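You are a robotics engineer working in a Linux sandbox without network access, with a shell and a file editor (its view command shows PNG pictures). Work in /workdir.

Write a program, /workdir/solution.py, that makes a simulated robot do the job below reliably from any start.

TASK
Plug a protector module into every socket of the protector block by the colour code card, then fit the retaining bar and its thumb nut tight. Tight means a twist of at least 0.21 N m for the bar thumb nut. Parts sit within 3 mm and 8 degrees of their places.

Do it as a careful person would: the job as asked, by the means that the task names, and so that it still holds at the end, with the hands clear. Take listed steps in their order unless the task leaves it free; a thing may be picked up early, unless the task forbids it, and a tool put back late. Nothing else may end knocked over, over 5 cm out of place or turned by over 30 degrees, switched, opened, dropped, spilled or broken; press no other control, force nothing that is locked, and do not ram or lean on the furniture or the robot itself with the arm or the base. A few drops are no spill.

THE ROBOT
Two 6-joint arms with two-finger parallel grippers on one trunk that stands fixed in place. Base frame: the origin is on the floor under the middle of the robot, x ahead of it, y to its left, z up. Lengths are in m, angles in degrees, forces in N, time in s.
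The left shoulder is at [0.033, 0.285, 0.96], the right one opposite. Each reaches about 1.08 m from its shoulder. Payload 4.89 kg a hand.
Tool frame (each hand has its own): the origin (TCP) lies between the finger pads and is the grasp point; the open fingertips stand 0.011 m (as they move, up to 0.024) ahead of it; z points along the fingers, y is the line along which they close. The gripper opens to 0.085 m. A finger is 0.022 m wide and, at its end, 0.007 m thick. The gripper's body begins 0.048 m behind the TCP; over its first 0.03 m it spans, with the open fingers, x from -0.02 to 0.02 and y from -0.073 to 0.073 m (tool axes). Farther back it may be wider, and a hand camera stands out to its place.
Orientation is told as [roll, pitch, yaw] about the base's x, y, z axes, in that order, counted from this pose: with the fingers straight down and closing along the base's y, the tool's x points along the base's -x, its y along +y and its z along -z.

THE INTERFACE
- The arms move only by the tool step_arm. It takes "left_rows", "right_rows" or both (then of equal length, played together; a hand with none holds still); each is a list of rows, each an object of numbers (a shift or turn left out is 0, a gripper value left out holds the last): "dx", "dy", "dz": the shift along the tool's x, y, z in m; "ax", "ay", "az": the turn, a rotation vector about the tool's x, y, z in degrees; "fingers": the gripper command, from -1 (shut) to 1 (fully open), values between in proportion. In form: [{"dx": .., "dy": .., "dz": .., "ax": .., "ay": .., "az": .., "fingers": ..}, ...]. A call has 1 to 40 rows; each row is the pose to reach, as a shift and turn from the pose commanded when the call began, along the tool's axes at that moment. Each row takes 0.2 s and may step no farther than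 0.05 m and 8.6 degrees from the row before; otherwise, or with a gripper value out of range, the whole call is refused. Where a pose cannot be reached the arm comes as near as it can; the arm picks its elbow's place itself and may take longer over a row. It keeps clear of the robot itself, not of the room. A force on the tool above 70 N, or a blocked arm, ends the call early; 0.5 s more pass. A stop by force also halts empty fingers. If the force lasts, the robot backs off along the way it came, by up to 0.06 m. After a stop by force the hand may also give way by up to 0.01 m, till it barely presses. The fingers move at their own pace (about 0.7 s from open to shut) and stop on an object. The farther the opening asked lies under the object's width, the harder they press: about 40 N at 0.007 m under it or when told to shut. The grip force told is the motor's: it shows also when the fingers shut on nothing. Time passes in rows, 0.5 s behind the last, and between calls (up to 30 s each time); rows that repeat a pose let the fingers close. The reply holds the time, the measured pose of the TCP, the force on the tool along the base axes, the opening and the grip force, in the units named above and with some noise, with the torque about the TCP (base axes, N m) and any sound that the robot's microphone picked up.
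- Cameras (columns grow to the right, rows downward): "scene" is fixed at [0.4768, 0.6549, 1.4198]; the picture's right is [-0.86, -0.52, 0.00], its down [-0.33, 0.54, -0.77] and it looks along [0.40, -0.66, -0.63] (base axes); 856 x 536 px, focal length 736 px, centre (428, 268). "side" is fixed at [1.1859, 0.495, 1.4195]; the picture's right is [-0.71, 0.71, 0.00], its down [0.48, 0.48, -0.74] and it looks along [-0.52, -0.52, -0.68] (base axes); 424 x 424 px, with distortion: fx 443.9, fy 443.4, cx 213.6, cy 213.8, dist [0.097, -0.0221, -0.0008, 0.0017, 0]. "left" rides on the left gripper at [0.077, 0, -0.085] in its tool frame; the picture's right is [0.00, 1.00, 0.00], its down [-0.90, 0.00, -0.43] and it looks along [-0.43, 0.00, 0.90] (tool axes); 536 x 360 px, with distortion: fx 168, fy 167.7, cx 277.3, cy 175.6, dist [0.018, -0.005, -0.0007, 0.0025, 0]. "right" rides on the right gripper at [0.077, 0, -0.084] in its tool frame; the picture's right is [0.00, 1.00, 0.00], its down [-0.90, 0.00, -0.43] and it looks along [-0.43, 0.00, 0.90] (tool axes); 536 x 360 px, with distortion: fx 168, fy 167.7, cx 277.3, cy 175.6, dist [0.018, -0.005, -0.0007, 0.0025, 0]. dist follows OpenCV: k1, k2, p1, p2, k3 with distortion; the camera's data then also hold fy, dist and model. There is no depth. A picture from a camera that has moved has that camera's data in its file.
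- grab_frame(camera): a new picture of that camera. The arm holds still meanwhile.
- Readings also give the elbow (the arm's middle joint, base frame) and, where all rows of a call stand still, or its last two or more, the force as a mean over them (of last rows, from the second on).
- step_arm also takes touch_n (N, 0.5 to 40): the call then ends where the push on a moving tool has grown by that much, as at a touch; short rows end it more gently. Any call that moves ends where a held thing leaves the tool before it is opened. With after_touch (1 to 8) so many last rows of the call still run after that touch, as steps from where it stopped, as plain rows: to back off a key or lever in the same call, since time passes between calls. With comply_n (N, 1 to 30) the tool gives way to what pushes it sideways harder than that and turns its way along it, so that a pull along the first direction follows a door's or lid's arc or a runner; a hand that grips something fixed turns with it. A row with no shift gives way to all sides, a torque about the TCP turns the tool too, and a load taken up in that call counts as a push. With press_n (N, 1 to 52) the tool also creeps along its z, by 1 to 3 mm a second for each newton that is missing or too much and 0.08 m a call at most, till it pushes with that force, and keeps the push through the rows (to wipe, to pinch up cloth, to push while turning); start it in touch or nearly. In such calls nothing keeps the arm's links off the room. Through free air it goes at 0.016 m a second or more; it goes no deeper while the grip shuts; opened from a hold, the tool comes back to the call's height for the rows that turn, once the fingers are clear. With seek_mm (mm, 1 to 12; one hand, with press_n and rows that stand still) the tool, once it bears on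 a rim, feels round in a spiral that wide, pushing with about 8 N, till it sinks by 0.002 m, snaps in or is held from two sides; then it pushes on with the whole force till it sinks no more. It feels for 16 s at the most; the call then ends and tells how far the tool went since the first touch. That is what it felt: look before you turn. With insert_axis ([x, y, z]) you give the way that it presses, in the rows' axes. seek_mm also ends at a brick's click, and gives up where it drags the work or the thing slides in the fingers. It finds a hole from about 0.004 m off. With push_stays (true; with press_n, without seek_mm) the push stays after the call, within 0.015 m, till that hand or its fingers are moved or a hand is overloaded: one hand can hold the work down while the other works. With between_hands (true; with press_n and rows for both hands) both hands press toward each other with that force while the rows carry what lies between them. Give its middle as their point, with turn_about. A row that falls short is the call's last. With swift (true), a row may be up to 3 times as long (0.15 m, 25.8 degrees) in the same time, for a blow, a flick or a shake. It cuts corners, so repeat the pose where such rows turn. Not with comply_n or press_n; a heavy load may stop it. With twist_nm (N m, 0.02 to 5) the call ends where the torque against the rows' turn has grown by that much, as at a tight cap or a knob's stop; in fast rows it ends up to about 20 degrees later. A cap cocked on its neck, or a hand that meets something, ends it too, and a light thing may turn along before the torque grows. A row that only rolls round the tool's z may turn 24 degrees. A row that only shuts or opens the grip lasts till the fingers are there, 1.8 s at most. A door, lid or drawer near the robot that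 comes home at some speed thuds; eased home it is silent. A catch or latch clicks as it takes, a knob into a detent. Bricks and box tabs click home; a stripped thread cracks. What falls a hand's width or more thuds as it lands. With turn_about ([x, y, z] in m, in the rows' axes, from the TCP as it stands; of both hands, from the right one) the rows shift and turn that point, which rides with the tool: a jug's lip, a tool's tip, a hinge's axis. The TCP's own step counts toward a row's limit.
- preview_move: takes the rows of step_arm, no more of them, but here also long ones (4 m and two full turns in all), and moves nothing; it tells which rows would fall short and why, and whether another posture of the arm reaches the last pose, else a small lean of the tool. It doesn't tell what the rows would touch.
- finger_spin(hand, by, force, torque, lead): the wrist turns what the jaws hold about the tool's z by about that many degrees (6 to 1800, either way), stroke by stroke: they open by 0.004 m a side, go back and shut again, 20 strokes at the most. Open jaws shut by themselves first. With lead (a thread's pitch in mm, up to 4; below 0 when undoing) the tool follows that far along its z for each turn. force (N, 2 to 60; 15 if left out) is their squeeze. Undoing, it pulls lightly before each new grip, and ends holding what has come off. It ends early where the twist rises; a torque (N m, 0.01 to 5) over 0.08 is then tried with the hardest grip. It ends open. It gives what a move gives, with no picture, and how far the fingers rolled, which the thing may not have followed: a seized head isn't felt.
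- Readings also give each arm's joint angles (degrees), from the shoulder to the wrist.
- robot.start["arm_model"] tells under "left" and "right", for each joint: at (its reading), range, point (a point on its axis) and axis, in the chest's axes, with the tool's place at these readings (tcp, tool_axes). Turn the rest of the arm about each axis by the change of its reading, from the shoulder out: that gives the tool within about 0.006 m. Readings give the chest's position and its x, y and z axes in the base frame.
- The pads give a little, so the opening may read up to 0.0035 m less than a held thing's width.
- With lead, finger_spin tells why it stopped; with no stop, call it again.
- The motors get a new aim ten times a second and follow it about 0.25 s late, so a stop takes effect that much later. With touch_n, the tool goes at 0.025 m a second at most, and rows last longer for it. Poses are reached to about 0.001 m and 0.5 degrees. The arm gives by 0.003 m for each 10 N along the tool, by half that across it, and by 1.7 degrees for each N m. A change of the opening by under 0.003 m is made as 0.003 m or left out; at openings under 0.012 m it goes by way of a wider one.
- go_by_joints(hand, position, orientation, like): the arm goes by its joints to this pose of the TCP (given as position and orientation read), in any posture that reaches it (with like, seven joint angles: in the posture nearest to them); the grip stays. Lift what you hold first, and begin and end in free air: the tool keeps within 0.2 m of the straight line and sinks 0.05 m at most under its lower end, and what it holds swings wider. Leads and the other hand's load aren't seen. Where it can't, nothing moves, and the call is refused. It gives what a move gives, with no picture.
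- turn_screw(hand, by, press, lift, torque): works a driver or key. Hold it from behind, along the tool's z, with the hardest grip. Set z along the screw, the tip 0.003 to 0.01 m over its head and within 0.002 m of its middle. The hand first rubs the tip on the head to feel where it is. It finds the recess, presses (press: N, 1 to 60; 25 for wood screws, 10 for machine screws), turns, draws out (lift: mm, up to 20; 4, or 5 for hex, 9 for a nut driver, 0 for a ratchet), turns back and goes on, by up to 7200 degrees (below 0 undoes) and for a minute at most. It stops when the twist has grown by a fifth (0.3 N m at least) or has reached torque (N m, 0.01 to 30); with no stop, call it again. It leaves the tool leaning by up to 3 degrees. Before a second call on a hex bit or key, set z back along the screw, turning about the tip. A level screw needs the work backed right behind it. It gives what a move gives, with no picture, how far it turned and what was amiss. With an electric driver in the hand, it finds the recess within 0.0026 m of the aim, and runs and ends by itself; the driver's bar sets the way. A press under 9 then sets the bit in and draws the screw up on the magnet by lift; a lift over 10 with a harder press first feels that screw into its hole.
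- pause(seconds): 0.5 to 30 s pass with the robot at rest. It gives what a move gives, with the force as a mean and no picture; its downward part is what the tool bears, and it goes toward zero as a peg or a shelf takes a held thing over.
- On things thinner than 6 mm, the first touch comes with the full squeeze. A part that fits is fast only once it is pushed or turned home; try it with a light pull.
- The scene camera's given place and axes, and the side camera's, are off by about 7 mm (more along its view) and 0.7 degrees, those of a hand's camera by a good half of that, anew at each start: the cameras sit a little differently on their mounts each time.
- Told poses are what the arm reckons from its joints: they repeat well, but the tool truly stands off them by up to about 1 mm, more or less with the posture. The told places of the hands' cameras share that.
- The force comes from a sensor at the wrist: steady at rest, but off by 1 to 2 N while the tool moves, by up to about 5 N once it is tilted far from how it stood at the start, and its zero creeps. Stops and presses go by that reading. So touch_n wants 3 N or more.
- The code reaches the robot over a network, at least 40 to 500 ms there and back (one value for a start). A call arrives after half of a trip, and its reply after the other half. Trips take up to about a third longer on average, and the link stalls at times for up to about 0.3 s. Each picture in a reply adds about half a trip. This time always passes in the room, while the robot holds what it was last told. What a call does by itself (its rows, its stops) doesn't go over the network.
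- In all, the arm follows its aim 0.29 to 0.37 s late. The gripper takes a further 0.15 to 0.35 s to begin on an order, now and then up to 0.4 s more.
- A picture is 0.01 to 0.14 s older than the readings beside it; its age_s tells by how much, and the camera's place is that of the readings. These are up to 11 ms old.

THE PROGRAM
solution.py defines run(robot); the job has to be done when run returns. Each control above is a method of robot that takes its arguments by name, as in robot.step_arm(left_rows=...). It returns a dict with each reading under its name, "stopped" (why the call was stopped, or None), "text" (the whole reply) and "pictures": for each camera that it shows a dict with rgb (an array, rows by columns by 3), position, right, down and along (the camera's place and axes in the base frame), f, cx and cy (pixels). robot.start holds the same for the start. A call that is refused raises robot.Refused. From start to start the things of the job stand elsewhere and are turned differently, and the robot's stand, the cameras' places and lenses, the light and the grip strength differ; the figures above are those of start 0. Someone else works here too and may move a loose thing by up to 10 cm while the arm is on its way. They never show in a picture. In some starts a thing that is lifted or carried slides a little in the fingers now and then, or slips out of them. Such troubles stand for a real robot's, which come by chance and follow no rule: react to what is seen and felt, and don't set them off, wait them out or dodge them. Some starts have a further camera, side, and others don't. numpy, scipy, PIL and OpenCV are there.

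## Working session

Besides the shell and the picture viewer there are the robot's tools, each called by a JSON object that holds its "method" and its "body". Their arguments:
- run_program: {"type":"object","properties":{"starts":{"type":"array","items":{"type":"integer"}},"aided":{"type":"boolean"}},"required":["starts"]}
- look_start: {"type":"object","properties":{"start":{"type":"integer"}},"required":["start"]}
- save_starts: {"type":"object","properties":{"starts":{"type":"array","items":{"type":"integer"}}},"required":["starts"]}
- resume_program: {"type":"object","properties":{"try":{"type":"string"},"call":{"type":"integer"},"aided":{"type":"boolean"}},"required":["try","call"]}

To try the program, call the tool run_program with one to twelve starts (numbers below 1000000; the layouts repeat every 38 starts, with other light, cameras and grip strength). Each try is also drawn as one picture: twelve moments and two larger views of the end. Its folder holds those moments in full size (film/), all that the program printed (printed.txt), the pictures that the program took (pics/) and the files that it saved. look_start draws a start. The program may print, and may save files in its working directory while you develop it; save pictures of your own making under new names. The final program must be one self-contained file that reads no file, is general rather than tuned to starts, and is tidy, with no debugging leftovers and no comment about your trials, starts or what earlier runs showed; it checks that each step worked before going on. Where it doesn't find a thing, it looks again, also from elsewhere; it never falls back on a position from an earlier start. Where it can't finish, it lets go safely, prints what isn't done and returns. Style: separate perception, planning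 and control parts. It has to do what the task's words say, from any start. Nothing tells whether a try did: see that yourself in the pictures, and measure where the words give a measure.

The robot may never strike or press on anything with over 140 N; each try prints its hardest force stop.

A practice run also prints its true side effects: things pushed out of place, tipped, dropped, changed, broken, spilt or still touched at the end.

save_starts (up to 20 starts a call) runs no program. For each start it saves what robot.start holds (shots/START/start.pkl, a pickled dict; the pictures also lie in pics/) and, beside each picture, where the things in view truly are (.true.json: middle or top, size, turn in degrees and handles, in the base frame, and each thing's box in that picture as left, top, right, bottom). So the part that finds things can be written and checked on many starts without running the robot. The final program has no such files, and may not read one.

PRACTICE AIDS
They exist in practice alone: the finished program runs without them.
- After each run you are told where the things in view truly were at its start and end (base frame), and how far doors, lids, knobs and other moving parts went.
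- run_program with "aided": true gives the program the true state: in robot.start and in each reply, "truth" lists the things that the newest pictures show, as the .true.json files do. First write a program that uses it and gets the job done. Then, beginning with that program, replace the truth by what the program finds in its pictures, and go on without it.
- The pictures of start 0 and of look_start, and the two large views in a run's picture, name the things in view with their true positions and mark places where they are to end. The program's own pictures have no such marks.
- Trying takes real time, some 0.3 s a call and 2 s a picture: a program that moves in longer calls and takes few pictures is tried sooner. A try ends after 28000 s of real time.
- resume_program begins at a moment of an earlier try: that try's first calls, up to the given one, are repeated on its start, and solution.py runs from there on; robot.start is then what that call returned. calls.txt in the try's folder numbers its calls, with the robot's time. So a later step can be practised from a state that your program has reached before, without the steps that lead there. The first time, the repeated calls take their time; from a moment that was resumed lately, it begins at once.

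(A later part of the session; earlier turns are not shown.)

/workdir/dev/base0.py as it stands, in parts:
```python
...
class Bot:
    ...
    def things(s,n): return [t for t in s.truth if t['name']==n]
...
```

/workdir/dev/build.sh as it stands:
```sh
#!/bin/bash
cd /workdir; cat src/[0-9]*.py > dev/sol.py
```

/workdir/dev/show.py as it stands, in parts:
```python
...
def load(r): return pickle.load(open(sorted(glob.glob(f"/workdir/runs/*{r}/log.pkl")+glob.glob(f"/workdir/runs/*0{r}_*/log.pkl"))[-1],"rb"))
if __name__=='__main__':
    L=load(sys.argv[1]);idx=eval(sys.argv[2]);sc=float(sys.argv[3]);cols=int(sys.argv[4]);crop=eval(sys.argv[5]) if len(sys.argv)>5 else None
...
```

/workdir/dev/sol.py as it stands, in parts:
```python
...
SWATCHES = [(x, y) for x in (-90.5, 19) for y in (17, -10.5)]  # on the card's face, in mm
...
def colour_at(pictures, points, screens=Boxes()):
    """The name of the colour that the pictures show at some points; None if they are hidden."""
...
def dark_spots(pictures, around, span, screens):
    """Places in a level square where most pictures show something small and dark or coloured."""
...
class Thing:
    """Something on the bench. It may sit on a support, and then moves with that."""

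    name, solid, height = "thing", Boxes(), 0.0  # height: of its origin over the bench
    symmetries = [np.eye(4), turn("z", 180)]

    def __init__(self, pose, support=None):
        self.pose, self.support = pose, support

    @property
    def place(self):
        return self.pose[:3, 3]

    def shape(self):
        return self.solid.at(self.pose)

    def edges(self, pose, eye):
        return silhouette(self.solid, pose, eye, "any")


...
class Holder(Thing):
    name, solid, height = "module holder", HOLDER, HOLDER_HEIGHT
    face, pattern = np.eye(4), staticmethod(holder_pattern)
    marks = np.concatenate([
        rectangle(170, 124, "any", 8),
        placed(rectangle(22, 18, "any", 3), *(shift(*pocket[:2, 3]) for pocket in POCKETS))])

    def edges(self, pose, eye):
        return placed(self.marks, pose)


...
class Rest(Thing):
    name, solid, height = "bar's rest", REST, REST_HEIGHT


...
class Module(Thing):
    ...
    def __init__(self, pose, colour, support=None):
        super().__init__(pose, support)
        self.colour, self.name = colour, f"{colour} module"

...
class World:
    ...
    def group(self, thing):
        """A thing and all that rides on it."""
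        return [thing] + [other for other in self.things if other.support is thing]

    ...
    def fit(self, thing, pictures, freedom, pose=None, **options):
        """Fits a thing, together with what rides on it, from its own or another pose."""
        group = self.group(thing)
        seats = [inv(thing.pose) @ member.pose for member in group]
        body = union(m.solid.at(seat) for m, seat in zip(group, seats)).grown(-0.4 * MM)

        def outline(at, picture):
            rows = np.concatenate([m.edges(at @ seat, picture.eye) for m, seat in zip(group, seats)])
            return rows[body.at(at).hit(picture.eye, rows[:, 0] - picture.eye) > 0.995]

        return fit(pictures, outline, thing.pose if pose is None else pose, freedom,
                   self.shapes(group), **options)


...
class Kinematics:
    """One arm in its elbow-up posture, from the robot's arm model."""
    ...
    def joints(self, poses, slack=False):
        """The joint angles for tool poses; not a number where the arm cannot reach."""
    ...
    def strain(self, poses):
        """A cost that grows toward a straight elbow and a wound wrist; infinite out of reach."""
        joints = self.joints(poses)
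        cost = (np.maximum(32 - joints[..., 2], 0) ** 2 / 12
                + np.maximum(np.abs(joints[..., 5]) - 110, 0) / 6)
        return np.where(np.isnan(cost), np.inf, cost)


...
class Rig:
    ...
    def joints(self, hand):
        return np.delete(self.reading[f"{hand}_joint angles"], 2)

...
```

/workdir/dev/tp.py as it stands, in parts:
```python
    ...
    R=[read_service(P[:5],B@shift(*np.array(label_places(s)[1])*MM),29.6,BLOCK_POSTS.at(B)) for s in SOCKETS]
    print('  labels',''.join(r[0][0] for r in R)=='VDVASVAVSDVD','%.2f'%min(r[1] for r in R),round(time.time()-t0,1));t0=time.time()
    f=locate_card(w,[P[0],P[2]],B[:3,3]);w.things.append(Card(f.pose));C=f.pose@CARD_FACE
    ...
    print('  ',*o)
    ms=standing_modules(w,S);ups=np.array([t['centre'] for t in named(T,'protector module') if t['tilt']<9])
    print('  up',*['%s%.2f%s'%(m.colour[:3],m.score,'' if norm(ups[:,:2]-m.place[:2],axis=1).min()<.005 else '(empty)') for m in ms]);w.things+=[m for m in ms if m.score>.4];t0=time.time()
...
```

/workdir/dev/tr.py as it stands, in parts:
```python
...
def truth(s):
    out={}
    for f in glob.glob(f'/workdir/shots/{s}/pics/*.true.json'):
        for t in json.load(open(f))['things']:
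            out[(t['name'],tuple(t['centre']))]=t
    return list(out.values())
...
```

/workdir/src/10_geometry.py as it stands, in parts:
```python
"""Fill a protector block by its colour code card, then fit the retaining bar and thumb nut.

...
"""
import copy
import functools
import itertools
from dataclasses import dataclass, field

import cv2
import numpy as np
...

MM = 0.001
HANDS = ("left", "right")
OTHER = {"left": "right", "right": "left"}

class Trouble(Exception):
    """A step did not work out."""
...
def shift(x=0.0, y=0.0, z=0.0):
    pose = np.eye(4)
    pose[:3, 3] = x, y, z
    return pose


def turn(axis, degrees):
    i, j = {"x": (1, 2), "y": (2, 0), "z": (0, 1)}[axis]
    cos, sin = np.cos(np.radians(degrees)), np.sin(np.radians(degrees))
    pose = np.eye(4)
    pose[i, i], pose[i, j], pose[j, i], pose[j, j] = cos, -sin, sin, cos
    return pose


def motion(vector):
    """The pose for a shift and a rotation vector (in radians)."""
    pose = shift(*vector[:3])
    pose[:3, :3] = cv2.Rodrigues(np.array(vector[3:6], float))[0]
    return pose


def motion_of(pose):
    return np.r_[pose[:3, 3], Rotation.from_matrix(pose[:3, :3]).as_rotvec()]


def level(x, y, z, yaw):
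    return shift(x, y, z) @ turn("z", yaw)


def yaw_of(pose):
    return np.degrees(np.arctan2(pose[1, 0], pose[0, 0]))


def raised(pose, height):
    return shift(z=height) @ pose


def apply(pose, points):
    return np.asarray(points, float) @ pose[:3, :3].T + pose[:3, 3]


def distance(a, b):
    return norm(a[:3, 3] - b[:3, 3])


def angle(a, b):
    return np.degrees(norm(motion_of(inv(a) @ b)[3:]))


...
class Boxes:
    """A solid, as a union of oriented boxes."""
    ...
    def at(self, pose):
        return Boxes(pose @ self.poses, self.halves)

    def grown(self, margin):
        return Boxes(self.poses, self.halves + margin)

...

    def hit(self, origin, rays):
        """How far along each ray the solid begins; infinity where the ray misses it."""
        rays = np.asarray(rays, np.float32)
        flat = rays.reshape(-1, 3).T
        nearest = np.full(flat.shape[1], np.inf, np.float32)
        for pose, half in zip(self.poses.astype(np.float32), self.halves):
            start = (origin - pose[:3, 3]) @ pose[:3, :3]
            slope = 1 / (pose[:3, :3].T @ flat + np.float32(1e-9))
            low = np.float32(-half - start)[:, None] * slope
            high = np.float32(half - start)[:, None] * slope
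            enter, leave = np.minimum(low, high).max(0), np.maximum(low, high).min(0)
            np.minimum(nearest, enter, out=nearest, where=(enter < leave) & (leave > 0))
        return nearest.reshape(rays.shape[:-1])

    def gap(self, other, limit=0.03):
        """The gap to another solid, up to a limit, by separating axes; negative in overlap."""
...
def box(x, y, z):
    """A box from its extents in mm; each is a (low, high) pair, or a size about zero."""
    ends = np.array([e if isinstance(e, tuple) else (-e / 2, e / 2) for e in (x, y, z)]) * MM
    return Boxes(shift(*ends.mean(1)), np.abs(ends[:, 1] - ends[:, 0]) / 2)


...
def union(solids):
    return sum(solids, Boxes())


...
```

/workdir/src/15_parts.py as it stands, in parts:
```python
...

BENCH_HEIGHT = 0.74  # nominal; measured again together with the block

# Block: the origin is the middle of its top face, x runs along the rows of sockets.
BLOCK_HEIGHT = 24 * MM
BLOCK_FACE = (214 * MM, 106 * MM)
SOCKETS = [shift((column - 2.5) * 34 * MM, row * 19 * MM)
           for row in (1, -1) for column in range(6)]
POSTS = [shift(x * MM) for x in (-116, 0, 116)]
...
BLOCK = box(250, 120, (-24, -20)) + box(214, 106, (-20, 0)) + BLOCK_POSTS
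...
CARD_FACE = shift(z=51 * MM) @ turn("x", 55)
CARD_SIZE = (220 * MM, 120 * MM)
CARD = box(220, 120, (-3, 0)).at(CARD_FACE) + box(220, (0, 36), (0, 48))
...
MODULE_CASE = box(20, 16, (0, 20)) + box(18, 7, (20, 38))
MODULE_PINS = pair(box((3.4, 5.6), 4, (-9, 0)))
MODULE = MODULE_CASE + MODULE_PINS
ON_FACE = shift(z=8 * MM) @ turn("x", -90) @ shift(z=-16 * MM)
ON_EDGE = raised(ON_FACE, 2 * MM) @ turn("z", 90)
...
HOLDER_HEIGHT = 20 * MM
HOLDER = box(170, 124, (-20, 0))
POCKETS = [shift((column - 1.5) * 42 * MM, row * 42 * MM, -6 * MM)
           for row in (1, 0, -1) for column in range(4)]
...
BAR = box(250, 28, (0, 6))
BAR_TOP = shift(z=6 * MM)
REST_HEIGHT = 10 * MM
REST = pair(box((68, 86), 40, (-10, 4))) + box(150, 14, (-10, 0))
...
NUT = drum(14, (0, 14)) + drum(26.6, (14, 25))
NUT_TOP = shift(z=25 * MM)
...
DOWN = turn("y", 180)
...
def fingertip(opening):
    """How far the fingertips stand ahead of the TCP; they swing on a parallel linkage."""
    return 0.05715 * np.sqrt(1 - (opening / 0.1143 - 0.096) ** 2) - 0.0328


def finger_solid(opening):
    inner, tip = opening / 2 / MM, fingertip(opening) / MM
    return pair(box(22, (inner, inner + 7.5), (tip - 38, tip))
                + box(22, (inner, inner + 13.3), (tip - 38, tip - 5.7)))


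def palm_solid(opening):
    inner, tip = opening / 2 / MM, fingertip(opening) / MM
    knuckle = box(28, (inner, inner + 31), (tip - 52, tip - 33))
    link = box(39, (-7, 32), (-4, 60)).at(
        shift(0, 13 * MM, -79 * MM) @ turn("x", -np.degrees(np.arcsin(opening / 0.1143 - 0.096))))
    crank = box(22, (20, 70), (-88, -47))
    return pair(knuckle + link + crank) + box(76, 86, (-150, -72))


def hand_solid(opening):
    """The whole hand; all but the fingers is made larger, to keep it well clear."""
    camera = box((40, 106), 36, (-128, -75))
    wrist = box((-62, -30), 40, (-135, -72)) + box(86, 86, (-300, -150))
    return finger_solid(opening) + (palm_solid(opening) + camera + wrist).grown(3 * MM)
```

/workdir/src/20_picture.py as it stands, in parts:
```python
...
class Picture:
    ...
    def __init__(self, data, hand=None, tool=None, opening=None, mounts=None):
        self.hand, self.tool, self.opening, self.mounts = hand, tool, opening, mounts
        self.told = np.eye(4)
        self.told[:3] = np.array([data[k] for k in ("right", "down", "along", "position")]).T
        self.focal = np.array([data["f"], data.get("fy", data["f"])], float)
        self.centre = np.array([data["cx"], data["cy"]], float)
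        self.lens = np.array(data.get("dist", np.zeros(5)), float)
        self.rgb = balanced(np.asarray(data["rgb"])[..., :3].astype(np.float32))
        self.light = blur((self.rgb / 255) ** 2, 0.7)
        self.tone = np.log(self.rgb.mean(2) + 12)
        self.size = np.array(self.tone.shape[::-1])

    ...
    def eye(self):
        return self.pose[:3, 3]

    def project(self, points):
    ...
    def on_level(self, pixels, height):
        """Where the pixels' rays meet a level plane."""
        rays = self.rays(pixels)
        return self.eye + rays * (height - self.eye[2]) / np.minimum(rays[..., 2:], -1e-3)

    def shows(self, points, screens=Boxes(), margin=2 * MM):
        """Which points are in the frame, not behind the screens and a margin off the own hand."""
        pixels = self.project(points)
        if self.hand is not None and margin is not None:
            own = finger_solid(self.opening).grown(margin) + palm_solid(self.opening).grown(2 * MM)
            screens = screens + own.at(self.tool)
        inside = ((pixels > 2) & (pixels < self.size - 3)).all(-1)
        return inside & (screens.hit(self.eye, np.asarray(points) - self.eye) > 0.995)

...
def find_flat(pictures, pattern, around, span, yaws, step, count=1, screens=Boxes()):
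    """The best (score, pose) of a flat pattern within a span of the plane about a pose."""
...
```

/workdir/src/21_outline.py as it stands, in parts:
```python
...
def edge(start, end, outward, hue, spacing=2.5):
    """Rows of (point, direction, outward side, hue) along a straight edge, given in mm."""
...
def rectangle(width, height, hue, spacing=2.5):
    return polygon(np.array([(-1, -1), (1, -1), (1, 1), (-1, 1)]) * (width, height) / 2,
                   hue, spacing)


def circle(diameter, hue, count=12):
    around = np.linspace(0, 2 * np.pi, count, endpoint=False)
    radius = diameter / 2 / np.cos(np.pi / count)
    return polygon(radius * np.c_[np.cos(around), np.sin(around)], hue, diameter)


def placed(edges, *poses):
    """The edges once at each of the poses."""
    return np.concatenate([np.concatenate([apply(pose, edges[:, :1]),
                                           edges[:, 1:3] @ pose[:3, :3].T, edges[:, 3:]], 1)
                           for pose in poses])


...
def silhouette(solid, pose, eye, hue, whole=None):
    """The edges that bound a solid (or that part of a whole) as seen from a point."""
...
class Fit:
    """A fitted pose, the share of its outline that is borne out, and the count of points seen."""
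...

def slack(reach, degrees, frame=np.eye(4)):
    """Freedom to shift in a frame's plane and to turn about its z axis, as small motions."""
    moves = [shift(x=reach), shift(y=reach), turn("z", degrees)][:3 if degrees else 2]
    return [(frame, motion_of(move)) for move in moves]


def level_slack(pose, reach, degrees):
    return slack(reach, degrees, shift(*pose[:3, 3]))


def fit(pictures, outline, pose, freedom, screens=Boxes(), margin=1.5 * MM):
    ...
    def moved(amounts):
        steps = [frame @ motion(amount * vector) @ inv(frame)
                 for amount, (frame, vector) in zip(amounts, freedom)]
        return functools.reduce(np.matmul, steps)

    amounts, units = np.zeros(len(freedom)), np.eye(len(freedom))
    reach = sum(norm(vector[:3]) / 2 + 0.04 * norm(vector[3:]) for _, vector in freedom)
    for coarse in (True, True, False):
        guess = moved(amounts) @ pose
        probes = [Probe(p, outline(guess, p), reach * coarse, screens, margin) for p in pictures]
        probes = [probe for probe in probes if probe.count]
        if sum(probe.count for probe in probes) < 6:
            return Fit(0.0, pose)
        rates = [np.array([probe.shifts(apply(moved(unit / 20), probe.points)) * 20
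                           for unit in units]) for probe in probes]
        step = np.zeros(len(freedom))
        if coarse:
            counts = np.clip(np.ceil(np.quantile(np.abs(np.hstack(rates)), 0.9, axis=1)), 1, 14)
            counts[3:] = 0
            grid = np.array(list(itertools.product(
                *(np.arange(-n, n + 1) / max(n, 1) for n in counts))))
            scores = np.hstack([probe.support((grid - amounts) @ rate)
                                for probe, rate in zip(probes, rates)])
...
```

```bash
cd /workdir; python3 - <<'EOF'
import re
p='src/10_geometry.py';s=open(p).read()
s=s.replace("import copy\nimport functools\nimport itertools\n","import copy\nimport functools\nimport heapq\nimport itertools\nfrom collections import Counter\n")
s=s.replace('''def raised(pose, height):
    return shift(z=height) @ pose
''','''def raised(pose, height, up=UP):
    return shift(*height * up) @ pose


def unit(vector):
    return np.asarray(vector) / norm(vector)


def frame(y, z):
    """The turn that has these directions as its y and z axes."""
    pose = np.eye(4)
    pose[:3, :3] = np.c_[np.cross(unit(y), unit(z)), unit(y), unit(z)]
    return pose
''')
s=s.replace('MM = 0.001\n','MM = 0.001\nX, Y, UP = np.eye(3)\n')
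s=s.replace('''    def hit(self, origin, rays):''','''    def bottom(self):
        return self.corners()[..., 2].min()

    def hit(self, origin, rays):''')
open(p,'w').write(s)

p='src/21_outline.py';s=open(p).read()
s=s.replace("def slack(reach, degrees, frame=np.eye(4)):","def slack(reach, degrees, plane):").replace("shift in a frame's plane and to turn about its z axis","shift in a plane and to turn about its z axis")
s=s.replace("[(frame, motion_of(move))","[(plane, motion_of(move))").replace("frame @ motion(amount * vector) @ inv(frame)","plane @ motion(amount * vector) @ inv(plane)").replace("amount, (frame, vector)","amount, (plane, vector)")
s=s.replace("moved(unit / 20)","moved(one / 20)").replace("for unit in units]","for one in units]")
open(p,'w').write(s)

p='src/15_parts.py';s=open(p).read()
for n in ('finger_solid','palm_solid','hand_solid'):
    s=s.replace(f'def {n}(','@functools.lru_cache\n'+f'def {n}(')
s=s.replace('''BENCH_HEIGHT = 0.74  # nominal; measured again together with the block
''','''BENCH_HEIGHT = 0.74  # nominal; measured again together with the block
LOW_CLUTTER = 62 * MM  # how high small things may stand on the part of the bench that was seen
TALL_CLUTTER = 110 * MM  # the same for the rest of it
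''')
open(p,'w').write(s)

p='src/20_picture.py';s=open(p).read()
s=s.replace('''        self.told = np.eye(4)
''','''        self.load = Boxes()  # what the hand holds in front of the camera
        self.told = np.eye(4)
''')
s=s.replace("screens = screens + own.at(self.tool)","screens = screens + own.at(self.tool) + self.load")
open(p,'w').write(s)
EOF
cat > src/25_things.py <<'EOF'
# ---- The things of the job ----

class Thing:
    """Something on the bench. It may sit on a support, and then moves with that."""

    name, solid = "thing", Boxes()
    symmetries = np.array([np.eye(4), turn("z", 180)])
    sure = 0.5  # the score of a fit from which on the thing counts as seen

    def __init__(self, pose):
        self.pose, self.support = pose, None

    @property
    def place(self):
        return self.pose[:3, 3]

    def shape(self):
        return self.solid.at(self.pose)

    def edges(self, pose, eye):
        """The edges that the thing shows at a pose to an eye."""
        return silhouette(self.solid, pose, eye, "any")

    def sightings(self, world, pictures, around):
        """Pairs of a fit and a support for this thing, about a pose on the bench."""
        return []


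class Block(Thing):
    name, solid, sure = "protector block", BLOCK, 0.6
    marks = np.concatenate([
        rectangle(*np.divide(BLOCK_FACE, MM), "any", 4),
        placed(rectangle(3.2, 7, "black"),
               *(socket @ shift(x * MM) for socket in SOCKETS for x in (-4.5, 4.5)))])

    def edges(self, pose, eye):
        return placed(self.marks, pose)

    def sightings(self, world, pictures, around):
        top = raised(around, BLOCK_HEIGHT) @ turn("z", yaw_of(self.pose))
        found = find_flat(pictures, block_pattern, top, 0.55, range(-60, 61, 3), 2 * MM, 6)
        yield world.best_fit(self, pictures, [pose for _, pose in found]), None


class Card(Thing):
    name, solid, sure = "colour code card", CARD, 0.45
    marks = np.concatenate([
        rectangle(*np.divide(CARD_SIZE, MM), "any", 8),
        placed(rectangle(27, 22, "black", 4), *(shift(x * MM, y * MM) for x, y in SWATCHES))])

    def edges(self, pose, eye):
        return placed(self.marks, pose @ CARD_FACE)

    def sightings(self, world, pictures, around):
        """The card is taken to face the robot more or less."""
        facing = np.degrees(np.arctan2(around[1, 3], around[0, 3])) - 90
        planes = [around @ turn("z", facing + yaw) @ shift(y=depth) @ CARD_FACE
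                  for yaw in range(-48, 49, 8) for depth in np.arange(0.02, 0.26, 0.02)]
        for picture in pictures:
            _, face = max((find_flat([picture], card_pattern, plane, (0.8, 0.15), [0], 3 * MM)[0]
                           for plane in planes), key=lambda found: found[0])
            middle = picture.on_level(picture.project(face[:3, 3]), world.bench + CARD_FACE[2, 3])
            pose = level(*middle[:2], world.bench, yaw_of(face))
            yield world.fit(self, pictures, level_slack(pose, 12 * MM, 8), pose), None


class Holder(Thing):
    name, solid = "module holder", HOLDER
    marks = np.concatenate([
        rectangle(170, 124, "any", 8),
        placed(rectangle(22, 18, "any", 3), *(shift(*pocket[:2, 3]) for pocket in POCKETS))])

    def edges(self, pose, eye):
        return placed(self.marks, pose)

    def sightings(self, world, pictures, around, span=0.6):
        top = raised(around, HOLDER_HEIGHT) @ turn("z", yaw_of(self.pose))
        found = find_flat(pictures, holder_pattern, top, span, range(-88, 92, 4), 2 * MM, 8,
                          world.shapes(world.group(self)))
        yield world.best_fit(self, pictures, [pose for _, pose in found]), None


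class Bar(Thing):
    name, solid = "retaining bar", BAR
    marks = np.concatenate([
        rectangle(250, 28, "any", 6), placed(circle(8, "black"), *POSTS),
        placed(edge((125, -13, 0), (125, 13, 0), (1, 0, 0), "any"), *Thing.symmetries)])

    def edges(self, pose, eye):
        return placed(self.marks, pose @ BAR_TOP)

    def sightings(self, world, pictures, around):
        for height in (REST_HEIGHT, 0, HOLDER_HEIGHT):
            found = find_flat(pictures, bar_pattern, raised(around, height) @ BAR_TOP, 0.6,
                              range(0, 180, 2), 2 * MM, 8, world.shapes())
            yield world.best_fit(self, pictures, [pose @ inv(BAR_TOP) for _, pose in found]), None


class Rest(Thing):
    name, solid = "bar's rest", REST


class Nut(Thing):
    name, solid, sure = "thumb nut", NUT, 0.45
    symmetries = np.array([turn("z", yaw) for yaw in range(0, 360, 15)])

    def edges(self, pose, eye):
        return np.concatenate([silhouette(NUT, pose, eye, "brass"),
                               placed(circle(5, "black"), pose @ NUT_TOP)])

    def sightings(self, world, pictures, around):
        for ground, span, support in world.grounds(around):
            poses = [shift(*spot[:2], ground[2, 3])
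                     for spot in dark_spots(pictures, raised(ground, 22 * MM), span, world.shapes())
                     if any(colour_at([p], spot + Boxes.SIGNS * 4 * MM) == "brass"
                            for p in pictures)]
            yield world.best_fit(self, pictures, poses, 10 * MM, 0), support


class Module(Thing):
    solid, sure = MODULE, 0.62
    core = np.array([(x, 0, z) for x in (-5, 0, 5) for z in (11, 17, 24, 31)]) * MM

    def __init__(self, pose, colour):
        super().__init__(pose)
        self.colour, self.name = colour, f"{colour} module"

    def edges(self, pose, eye):
        return np.concatenate([silhouette(MODULE_CASE, pose, eye, self.colour),
                               silhouette(MODULE_PINS, pose, eye, "brass", MODULE)])

    def sightings(self, world, pictures, around):
        holder, others = world.one(Holder), union(module.shape() for module in world.all(Module))
        for pose in holder.pose @ POCKETS if holder else ():
            if (MODULE.at(pose).gap(others) > 0
                    and colour_at(pictures, apply(pose, self.core), others) == self.colour):
                yield world.fit(self, pictures, level_slack(pose, MM, 0), pose), holder
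        known = world.shapes()
        for ground, span, support in world.grounds(around):
            spots = dark_spots(pictures, raised(ground, 12 * MM), span, known)
            for spot in sorted(spots, key=lambda spot: norm(spot - self.place)):
                if colour_at(pictures, spot + Boxes.SIGNS * 2 * MM, known) == self.colour:
                    yield self.lying(world, pictures, spot, ground[2, 3]), support

    def lying(self, world, pictures, spot, height):
        """The best fit for a module that lies about a spot, on ground of that height."""
        known = world.shapes()
        nearest = sorted((p for p in pictures if p.shows(spot[None], known)[0]),
                         key=lambda p: norm(p.eye - spot))

        def best(fits):
            return max((found for found in fits if MODULE.at(found.pose).gap(known) > -3.5 * MM),
                       default=Fit(0.0, self.pose))

        rough = best(world.fit(self, nearest[:3], slack(13 * MM, 16, shift(*spot)),
                               level(*spot[:2], height, yaw) @ ON_FACE)
                     for yaw in range(0, 360, 30))
        if rough.score < 0.25:
            return rough
        foot = rough.pose @ inv(ON_FACE)
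        return best(world.fit(self, nearest[:5], slack(8 * MM, 12, foot), foot @ flip @ lie)
                    for flip in self.symmetries for lie in (ON_FACE, ON_EDGE))


class World:
    """What is known of the bench: its height, the things on it, and the thing in a hand."""

    def __init__(self):
        self.bench = BENCH_HEIGHT
        self.things = []
        self.missing = []  # things to be looked for, each about its last pose
        self.hold = None
        self.seen = np.zeros((0, 3))  # points of the bench where things of the job have been

    def all(self, kind):
        return [thing for thing in self.things if isinstance(thing, kind)]

    def one(self, kind):
        return next(iter(self.all(kind)), None)

    def group(self, thing):
        """A thing and all that rides on it."""
        return [thing] + [other for other in self.things if other.support is thing]

    def move(self, thing, pose):
        change = pose @ inv(thing.pose)
        for member in self.group(thing):
            member.pose = change @ member.pose

    def put(self, thing, pose, support=None):
        self.forget(thing)
        self.move(thing, pose)
        thing.support = support
        self.things.append(thing)
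        self.seen = np.r_[self.seen, thing.shape().corners().reshape(-1, 3)]

    def forget(self, thing):
        self.things = [other for other in self.things if other is not thing]
        self.missing = [other for other in self.missing if other is not thing]

    def lose(self, thing):
        self.forget(thing)
        self.missing.append(thing)

    def shapes(self, ignore=()):
        return union(thing.shape() for thing in self.things if thing not in ignore)

    def obstacles(self, floor, ignore=()):
        """The known things, a floor that high on the bench, and the clutter beyond the work."""
        solid = box(6000, 6000, (-100, floor / MM))
        if len(self.seen):
            (_, right, _), (far, left, _) = self.seen.min(0) / MM - 100, self.seen.max(0) / MM + 100
            tall = (0, TALL_CLUTTER / MM)
            solid += (box((far, 3000), 6000, tall) + box(6000, (left, 3000), tall)
                      + box(6000, (-3000, right), tall))
        return self.shapes(ignore) + solid.at(shift(z=self.bench))

    def grounds(self, around):
        """The level squares where a small thing may lie: middle, span and whose top it is."""
        return [(around, 0.5, None)] + [(thing.pose, 0.24, thing)
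                                        for thing in self.all((Holder, Block))]

    def fit(self, thing, pictures, freedom, pose=None, **options):
        """Fits a thing, together with what rides on it, from its own or another pose."""
        group = self.group(thing)
        seats = [(member, inv(thing.pose) @ member.pose) for member in group]
        body = union(member.solid.at(seat) for member, seat in seats).grown(-0.4 * MM)

        def outline(at, picture):
            rows = np.concatenate([member.edges(at @ seat, picture.eye) for member, seat in seats])
            return rows[body.at(at).hit(picture.eye, rows[:, 0] - picture.eye) > 0.995]

        return fit(pictures, outline, thing.pose if pose is None else pose, freedom,
                   self.shapes(group), **options)

    def best_fit(self, thing, pictures, poses, reach=4 * MM, degrees=3):
        return max((self.fit(thing, pictures, level_slack(pose, reach, degrees), pose)
                    for pose in poses), default=Fit(0.0, thing.pose))

    def recognise(self, pictures, point):
        """Puts in place each missing thing that the pictures show about a point."""
        unseen = set()
        for thing in list(self.missing):
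            sightings = thing.sightings(self, pictures, shift(*point[:2], self.bench))
            for found, support in () if thing.name in unseen else sightings:
                if found.score > thing.sure:
                    self.put(thing, found.pose, support)
                    break
            else:
                unseen.add(thing.name)


EOF
cat > src/42_planner.py <<'EOF'
def leaning(toward, degrees):
    """A turn that tips the vertical toward a compass direction."""
    return turn("z", toward) @ turn("y", degrees) @ turn("z", -toward)


class Planner:
    """Finds reachable, collision-free views and paths in the world as it is known."""

    def __init__(self, start, world, mounts):
        chest = np.array(start["chest position"])
        self.arms = {hand: Kinematics(start["arm_model"][hand], chest) for hand in HANDS}
        self.world, self.mounts = world, mounts
        leans = [np.eye(4)] + [leaning(toward, degrees) for toward in range(0, 360, 30)
                               for degrees in (12, 24, 36, 46)]
        self.attitudes = np.array([lean @ turn("z", yaw) @ DOWN
                                   for lean in leans for yaw in range(-180, 180, 15)])

    def rest(self, hand):
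        """A pose in front of the hand's own shoulder, out of the other arm's way."""
        arm = self.arms[hand]
        return shift(*arm.base + arm.mirror * (0.42, -0.03, 0.03)) @ DOWN

    def view(self, hand, joints, solid, target, reach=0.2, side=UP, yaw=None):
        """The cost and tool pose of the best view of a point from about that far and side."""
        mount = self.mounts[hand]
        sights = np.array([(turn("y", -down) @ turn("x", aside))[:3, 2]
                           for down in (8, -4, 22) for aside in (0, -22, 22)])
        off_centre = np.degrees(np.arccos(np.clip(sights @ sights[0], -1, 1)))
        poses = np.repeat(self.attitudes[:, None], len(sights), 1)
        looks = np.einsum("aij,sj->asi", self.attitudes[:, :3, :3], sights)
        poses[..., :3, 3] = target - reach * looks - poses[..., :3, :3] @ mount[:3, 3]
        cost = (np.degrees(np.arccos(np.clip(-looks @ unit(side), -1, 1)))
                + 0.6 * off_centre + 0.3 * self.arms[hand].strain(poses)
                + 0.04 * np.nan_to_num(np.abs(self.arms[hand].joints(poses) - joints).max(-1)))
        if yaw is not None:
            facing = np.degrees(np.arctan2(-poses[..., 1, 0], -poses[..., 0, 0]))
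            cost += 0.4 * np.abs((facing - yaw + 180) % 360 - 180)
        cost, poses = cost.ravel(), poses.reshape(-1, 4, 4)
        obstacles = self.world.obstacles(LOW_CLUTTER)
        for k in np.argsort(cost)[:np.isfinite(cost).sum()]:
            pose = self.clear_of(poses[k], solid, TALL_CLUTTER)
            if np.isfinite(self.arms[hand].strain(pose)) and solid.at(pose).gap(obstacles) > 8 * MM:
                return cost[k], pose
        return np.inf, None

    def clear_of(self, pose, solid, floor, least=0.0):
        """The pose raised, by some height at least, till a solid passes over clutter."""
        return raised(pose, max(least, self.world.bench + floor + 0.01 - solid.at(pose).bottom()))

    def hover(self, tool, solid):
        """Where a hand waits straight over a pose."""
        return self.clear_of(tool, solid, LOW_CLUTTER, 0.05)

    def peek(self, hand, tool, solid):
        """A pose as high as the hover, from which the fingers do not hide their goal."""
        hover = self.hover(tool, solid)
        backed = tool @ shift(z=distance(tool, hover) / tool[2, 2])
        return backed if tool[2, 0] > 0.1 and np.isfinite(self.arms[hand].strain(backed)) else hover

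    def path(self, hand, start, goal, solid, others):
        """The lowest clear way between two poses: up, across and down."""
        floor = TALL_CLUTTER if self.world.missing else LOW_CLUTTER
        obstacles = self.world.obstacles(floor) + others
        start = self.over(hand, start, self.clear_of(start, solid, floor - 3 * MM)[2, 3])
        needed = min(8 * MM, *(solid.at(end).gap(obstacles) - 2 * MM for end in (start, goal)))
        top = max(start[2, 3], goal[2, 3])
        for height in (0, *top + np.array([0, 0.015, 0.03, 0.05, 0.075, 0.1, 0.14])):
            corners = [start, self.over(hand, start, height), self.over(hand, goal, height), goal]
            legs = [self.sweep(hand, *leg) for leg in itertools.pairwise(corners)]
            way = sum(legs, [start])
            if all(legs) and all(solid.at(pose).gap(obstacles, 0.01) >= needed for pose in way):
                return way
        raise Trouble(f"the {hand} hand has no clear way")

    def over(self, hand, pose, height):
        """The pose lifted to a height, drawn in toward the shoulder if the reach asks for it."""
        if height <= pose[2, 3]:
            return pose
        arm, pose = self.arms[hand], raised(pose, height - pose[2, 3])
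        for _ in range(12):
            if np.isfinite(arm.strain(pose)):
                break
            pose = raised(pose, 8 * MM, unit((arm.base - pose[:3, 3]) * (1, 1, 0)))
        return pose

    def sweep(self, hand, start, goal):
        """Close-set poses along the straight line in the joints; none if out of reach."""
        arm = self.arms[hand]
        if distance(start, goal) < 0.02 and angle(start, goal) < 3:
            return [goal]
        first, last = arm.joints([start, goal], slack=True)
        if np.isnan(first + last).any():
            return []
        count = int(max(distance(start, goal) / 0.01, np.abs(last - first).max() / 4)) + 1
        return [arm.pose(first + (last - first) * k / count) for k in range(1, count)] + [goal]


EOF
cat > src/44_grasps.py <<'EOF'
# ---- Ways to hold the things, and places to put them ----

@dataclass(eq=False)
class Grasp:
    style: str
    tool: np.ndarray  # the tool's pose in the thing's frame
    up: np.ndarray  # the thing's axis from which the fingers come
    width: float
    cost: float
    exact: bool  # whether the thing sits squarely on the pads
    squeeze: float = 12 * MM  # how far under the width the fingers are sent
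    lands: bool = False  # whether the fingertips are set down on the thing before they shut


def pinches(style, points, closings, up, width, room, tilts, rolls=(0,), cost=0, exact=True,
            **options):
    """Grasps about points of a thing (in mm), with that much room for the tips beyond them.

    A tilt turns the hand about the closing line, camera upward; a roll leans it sideways.
    """
    grasps = []
    for point, closing, tilt, roll in itertools.product(points, closings, tilts, rolls):
        tool = shift(*np.multiply(point, MM)) @ frame(closing, -up)
        tool = tool @ turn("x", roll) @ turn("y", tilt)
        along, across, ahead = np.abs(up @ tool[:3, :3])
        depth = (room - 11 * along - (width / 2 + 10) * across) / ahead
        tool = tool @ shift(z=depth * MM - fingertip(width * MM))
        grasps.append(Grasp(style, tool, up, width * MM, cost + (tilt ** 2 + 4 * roll ** 2) / 40,
                            exact and not roll, **options))
    return grasps


GRASPS = {
    Module: (
        pinches("handle", [(0, 0, 30)], [Y], UP, 7, 10, range(-30, 51, 10), lands=True)
        + pinches("edges", [(0, 0, z) for z in (6, 1, 13, 21)], [X, -X], Y, 20, 6,
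                  (0, -11, 11, -22, 22), cost=5)
        + pinches("edges", [(0, 0, 10)], [X, -X], Y, 20, 6.5, (0, -11, 11), (-14, 14), cost=5)
        + pinches("faces", [(0, 0, z) for z in (6, 1, 13)], [Y, -Y], X, 16, 8,
                  (0, -11, 11, -22, 22), (0, -14, 14), cost=5)
        + pinches("shoulder", [(x, 6, 10) for x in (0, -4, 4)], [UP, -UP], Y, 20, 2.5,
                  (0, -10, 10), cost=25, exact=False, squeeze=4.5 * MM, lands=True)
        + sum((pinches("ends", [(0, 0, 14.5)], [UP, -UP], up, 47, room, (0, -15, 15, -25, 28),
                       cost=25, exact=False, squeeze=4.5 * MM) for up, room in ((Y, 6), (X, 8))),
              [])),
    Bar: (
        pinches("end", [(111, 0, 3)], [Y], UP, 28, 8, range(-24, 49, 12))
        + pinches("end", [(111, 0, 3)], [Y], UP, 28, 2, (0, 8), cost=20)
        + pinches("end", [(111, 0, 3)], [Y, -Y], UP, 28, 11, (0, -15, 15), (-18, -10, 10, 18))),
    Nut: pinches("head", [(0, 0, 19.5)], [Y], UP, 27.5, 10, range(-30, 41, 10)),
}
SPINNING_GRASP, = pinches("head", [(0, 0, 19.5)], [Y], UP, 27.5, 6, [0])


@dataclass(eq=False)
class Seat:
    support: type
    offset: np.ndarray  # the pose of what sits there, in the support's frame
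    depth: float = 0.0  # how far a thing is guided on its way in; zero for open ground
    snaps: bool = False  # whether it takes a firm push

    def pose(self, world):
        return world.one(self.support).pose @ self.offset


SOCKET_SEATS = [Seat(Block, socket, 9 * MM, snaps=True) for socket in SOCKETS]
BAR_SEAT = Seat(Block, shift(z=21 * MM), 17 * MM)
NUT_SEAT = Seat(Block, shift(z=33 * MM), 3 * MM)

# Where a thing can be put down to be taken again, by the other hand or with another grasp.
RELAYS = {
    Module: ([Seat(Holder, pocket, 6 * MM) for pocket in POCKETS]
             + [Seat(Holder, shift(x * MM, y * MM) @ turn("z", yaw) @ lie) for x in (-42, 0, 42)
                for y in (-21, 21) for yaw in (-90, 90) for lie in (ON_FACE, ON_EDGE)]),
    Bar: [Seat(Holder, shift(y=y * MM)) for y in (-40, 0, 40)],
    Nut: [Seat(Holder, shift(x * MM, y * MM)) for x in (-42, 0, 42) for y in (-21, 21)],
}


@dataclass(frozen=True)
class Step:
    """A hand takes hold of a thing or, if a seat is given, puts it there."""
    thing: Thing
    hand: str
    grasp: Grasp
    seat: Seat = None


@dataclass
class Hold:
    """A thing in a hand. The tool's pose in the thing's frame is as last measured."""
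    step: Step
    tool: np.ndarray
    width: float


@dataclass(order=True)
class Access:
    """How a step is done: with which of the thing's like poses, and how far the fingers open."""
    cost: float
    pose: np.ndarray = field(compare=False, default=None)
    opening: float = 0.0


class Router:
    """Finds the steps that bring a thing to a seat: straight, from hand to hand or by a relay."""

    HAND_OVER, RELAY, FAILURE = 30, 45, 25  # costs, on the scale of the grasps' and the strain

    def __init__(self, planner):
        self.planner, self.world = planner, planner.world
        self.failures = Counter()

    def blame(self, step):
        self.failures[step.thing, step.hand, step.grasp.style, step.seat] += 1

    def route(self, goals):
        """The cheapest steps that fill one of the goals, a dict from seats to fitting things."""
        queue, order, done = [], itertools.count(), set()

        def offer(cost, steps, checked=False):
            heapq.heappush(queue, (cost, next(order), steps, checked))

        if self.world.hold:
            offer(0, [self.world.hold.step], checked=True)
        else:
            for thing in dict.fromkeys(itertools.chain(*goals.values())):
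                for hand, grasp in itertools.product(HANDS, GRASPS[type(thing)]):
                    offer(grasp.cost, [Step(thing, hand, grasp)])
        while queue:
            cost, _, steps, checked = heapq.heappop(queue)
            last = steps[-1]
            state = (last.thing.name, last.seat or (last.hand, last.grasp))
            if state in done or np.isinf(cost):
                continue
            if not checked:
                offer(cost + self.effort(*steps[:-3:-1]), steps, checked=True)
            elif last.seat in goals:
                return steps[1:] if self.world.hold else steps
            else:
                done.add(state)
                for extra, step in self.sequels(last, goals):
                    offer(cost + extra, steps + [step])
        return None

    def sequels(self, last, goals):
        """The steps that may follow one, each with the least that it costs."""
        thing, grasp = last.thing, last.grasp
        if last.seat:
            for hand, other in itertools.product(HANDS, GRASPS[type(thing)]):
                yield other.cost, Step(thing, hand, other)
            return
        for seat in [seat for seat in goals if thing in goals[seat]] + RELAYS[type(thing)]:
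            if self.world.one(seat.support) and (grasp.exact or not seat.depth):
                yield self.RELAY * (seat not in goals), Step(thing, last.hand, grasp, seat)
        if grasp.exact and grasp.style in ("edges", "faces"):
            for other in GRASPS[Module]:
                if other.style == "handle":
                    yield self.HAND_OVER + other.cost, Step(thing, OTHER[last.hand], other)

    def effort(self, step, before=None):
        """What a step costs after another, over its least; infinite if it cannot be done."""
        if step.seat:
            access = self.access(step, step.seat.pose(self.world))
        elif before is None:
            access = self.access(step, step.thing.pose)
        elif before.seat:
            access = self.access(step, before.seat.pose(self.world))
        else:
            access = self.meeting(before, before.grasp.tool, step)
        return (access.cost
                + self.FAILURE * self.failures[step.thing, step.hand, step.grasp.style, step.seat])

    def access(self, step, pose, joints=None):
        """The best way for the fingers to come to, or leave, the step's thing at a pose."""
        thing, grasp, arm = step.thing, step.grasp, self.planner.arms[step.hand]
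        poses, best = pose @ thing.symmetries, Access(np.inf)
        poses = poses[poses[:, 2, :3] @ grasp.up > 0.8]
        if not len(poses):
            return best
        tools = poses @ grasp.tool
        laden = finger_solid(grasp.width) + thing.solid.at(inv(grasp.tool))
        rise = distance(tools[0], self.planner.hover(tools[0], laden))
        costs = np.maximum(arm.strain(tools), arm.strain(raised(tools, rise)))
        costs += 5 * norm(pose[:3, 3] - arm.base)
        if joints is not None:
            costs += 0.03 * np.nan_to_num(np.abs(arm.joints(tools) - joints).max(-1))
        if np.isinf(costs).all():
            return best
        if step.seat:
            around = self.world.shapes([thing, self.world.one(step.seat.support)])
            if thing.solid.at(pose).gap(around) < (-MM if step.seat.depth else 2.5 * MM):
                return best
        neighbours, obstacles = self.world.shapes([thing]), self.world.obstacles(0, [thing])
        for k in np.argsort(costs):
            for play in (5 * MM, 3 * MM, 1.5 * MM):
                opening = grasp.width + 2 * play
                if (costs[k] + self.risk(play) < best.cost
                        and hand_solid(opening).at(tools[k]).gap(obstacles, 2 * MM) > 0.4 * MM):
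                    room = finger_solid(opening).at(raised(tools[k], 3 * MM)).gap(neighbours, play)
                    best = min(best, Access(costs[k] + self.risk(room), poses[k], opening))
        return best

    @staticmethod
    def risk(room):
        return 80 * max(0, 1 - room / (4.5 * MM)) ** 2

    def meeting(self, giver, held, taker):
        """Where two hands meet, low over the work, when one holds a thing with that tool pose."""
        middle = np.mean([thing.place for thing in self.world.all((Block, Holder))], 0)
        choices = np.array(list(itertools.product((0, 0.04, 0.08), (0, -20, 20), (0, 20, 40))))
        side = turn("z", 180 * (giver.hand == "left")) @ DOWN
        spots = np.array([level(middle[0] - back, middle[1], self.world.bench + 0.12, yaw)
                          @ turn("y", -pitch) @ side for back, yaw, pitch in choices])
        opening, best = taker.grasp.width + 14 * MM, Access(np.inf)
        for flip in taker.thing.symmetries:
            taken = flip @ taker.grasp.tool
            solids = hand_solid(giver.grasp.width).at(held), hand_solid(opening).at(taken)
            if Boxes.gap(*solids, 3 * MM) < 2.5 * MM:
                continue
            poses = spots @ inv(frame(held[:3, 2] - taken[:3, 2], held[:3, 2] + taken[:3, 2]))
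            costs = (self.planner.arms[giver.hand].strain(poses @ held)
                     + self.planner.arms[taker.hand].strain(poses @ taken)
                     + np.abs(choices) @ (50, 0.1, 0.1))
            for k in np.argsort(costs):
                if costs[k] < best.cost and union(solids).at(poses[k]).gap(
                        self.world.obstacles(LOW_CLUTTER), 0.012) > 0.01:
                    best = Access(costs[k], poses[k] @ flip, opening)
                    best.given = poses[k] @ held
        return best


EOF
cat > dev/tq.py <<'EOF'
from lg import *
from tr import *
def world_of(s):
    T=truth(s);w=World();g=lambda n:next((t for t in T if n in t['name']),None)
    b=g('protector block');B=level(*b['centre'][:2],.764,b['yaw']);w.put(Block(B),B)
    c=g('card');C=level(*c['centre'][:2],.74,c['yaw']) if c else level(b['centre'][0]+.123,b['centre'][1]+.04,.74,-90);w.put(Card(C),C)
    ms=[t for t in T if 'protector module' in t['name']];ups=[t for t in ms if t['tilt']<9];U=np.array([t['centre'][:2] for t in ups]);h=g('holder')
    if h: H=level(*h['centre'][:2],.76,h['yaw'])
    else:
        C=[level(*U[0],.76,ups[0]['yaw'])@shift(-p[0,3],-p[1,3]) for p in POCKETS]
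        H=min(C,key=lambda H:round(norm((H@POCKETS)[:,None,:2,3]-U,axis=2).min(0).sum(),2)*10+abs(H[0,3]-B[0,3])+abs(H[1,3]-B[1,3]+.255))
    hold=Holder(H);w.put(hold,H)
    b=g('retaining bar');P=level(*b['centre'][:2],.75,b['yaw']);w.put(Bar(P),P);w.put(Rest(P),P)
    n=g('nut');P=shift(*n['centre'][:2],.74);w.put(Nut(P),P)
    cols=list(np.random.default_rng(s).permutation(WANT))
    for t in ms:
        if t['tilt']<9: P=level(*t['centre'][:2],.754,t['yaw']);w.put(Module(P,cols.pop()),P,hold)
        else:
            lie=ON_EDGE if t['centre'][2]>.7495 else ON_FACE;P=turn('z',t['yaw']+180)@lie;P=shift(*(np.array(t['centre'])-apply(P,(0,0,.0145)))[:2])@P;w.put(Module(P,cols.pop()),P)
    return w
WANT=[dict(V='black',D='blue',A='red',S='green')[c] for c in 'VDVASVAVSDVD']
def desc(st):
    t=st.grasp.tool;til=np.degrees(np.arcsin(st.grasp.up@t[:3,0]));rol=np.degrees(np.arcsin(st.grasp.up@t[:3,1]))
    if st.seat: return '>'+('S' if st.seat.support is Block else 'P' if st.seat.depth else 'shelf')
    return ' %s:%s%s%s'%(st.hand[0].upper(),st.grasp.style[:3],'%+.0f'%til if abs(til)>1 else '','r%.0f'%rol if abs(rol)>1 else '')
if __name__=='__main__':
  for s in eval(sys.argv[1]):
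    w=world_of(s);R=Router(Planner(start(s),w,{}));t0=time.time();o=[]
    for want in ({k:f'{c} module' for k,c in zip(SOCKET_SEATS,WANT)},{BAR_SEAT:Bar.name},{NUT_SEAT:Nut.name}):
        while want:
            r=R.route({k:[t for t in w.things if t.name==n and not isinstance(t.support,Block)] for k,n in want.items()})
            if r is None: o.append('NO ROUTE %s'%[(t.name,t.place.round(2)) for t in w.things if t.name in want.values() and not isinstance(t.support,Block)]);break
            e=max(R.effort(b,a) for a,b in zip([None]+r,r))
            d=''.join(map(desc,r))+('[%.0f]'%e if e>25 else '')
            if d not in(' L:han>S',' R:han>S'):o.append(d)
            w.put(r[-1].thing,r[-1].seat.pose(w),w.one(Block));del want[r[-1].seat]
    print(s,'%.0fs'%(time.time()-t0),' |'.join(o),flush=True)
EOF
cd dev; ./build.sh; python3 tq.py '[0,1,19,36]'
```

```text
0 1s  R:han-10>S | L:han-10>S | R:han-20>S |NO ROUTE [('blue module', array([ 0.7 , -0.03,  0.01])), ('black module', array([ 0.71, -0.1 ,  0.01])), ('green module', array([ 0.87, -0.13,  0.01])), ('black module', array([ 0.86, -0.01,  0.01]))] | R:end>S | R:hea-10>S
1 1s  R:han-10>S | R:han-10>S | R:han-10>S |NO ROUTE [('red module', array([ 0.73, -0.1 ,  0.01])), ('black module', array([ 0.67, -0.17,  0.01])), ('black module', array([ 0.68, -0.26,  0.01])), ('black module', array([ 0.86, -0.28,  0.01])), ('green module', array([ 0.86, -0.18,  0.01]))] | R:end>S | R:hea>S
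19 2s  L:han-10>S | L:han-10>S | L:han-20>S | L:han-30>S[26] | L:han+40>S | L:han+40>S[28] |NO ROUTE [('black module', array([ 0.97, -0.  ,  0.01])), ('black module', array([ 0.83, -0.1 ,  0.01])), ('green module', array([ 0.96, -0.05,  0.01]))] | R:end+14r18>shelf L:end-12>S | L:hea-30>S[26]
36 2s  R:han-10>S | R:han-10>S | R:han-20>S | R:han-30>S | R:han-30>S | R:han-20>S | R:han+40>S | R:han-20>S[44] | L:han+40>S |NO ROUTE [('red module', array([ 0.8 , -0.12,  0.01])), ('blue module', array([ 0.96, -0.27,  0.01])), ('black module', array([ 0.96, -0.13,  0.01]))] | R:end+15r10>shelf R:end+12>S | R:hea-20>S
```

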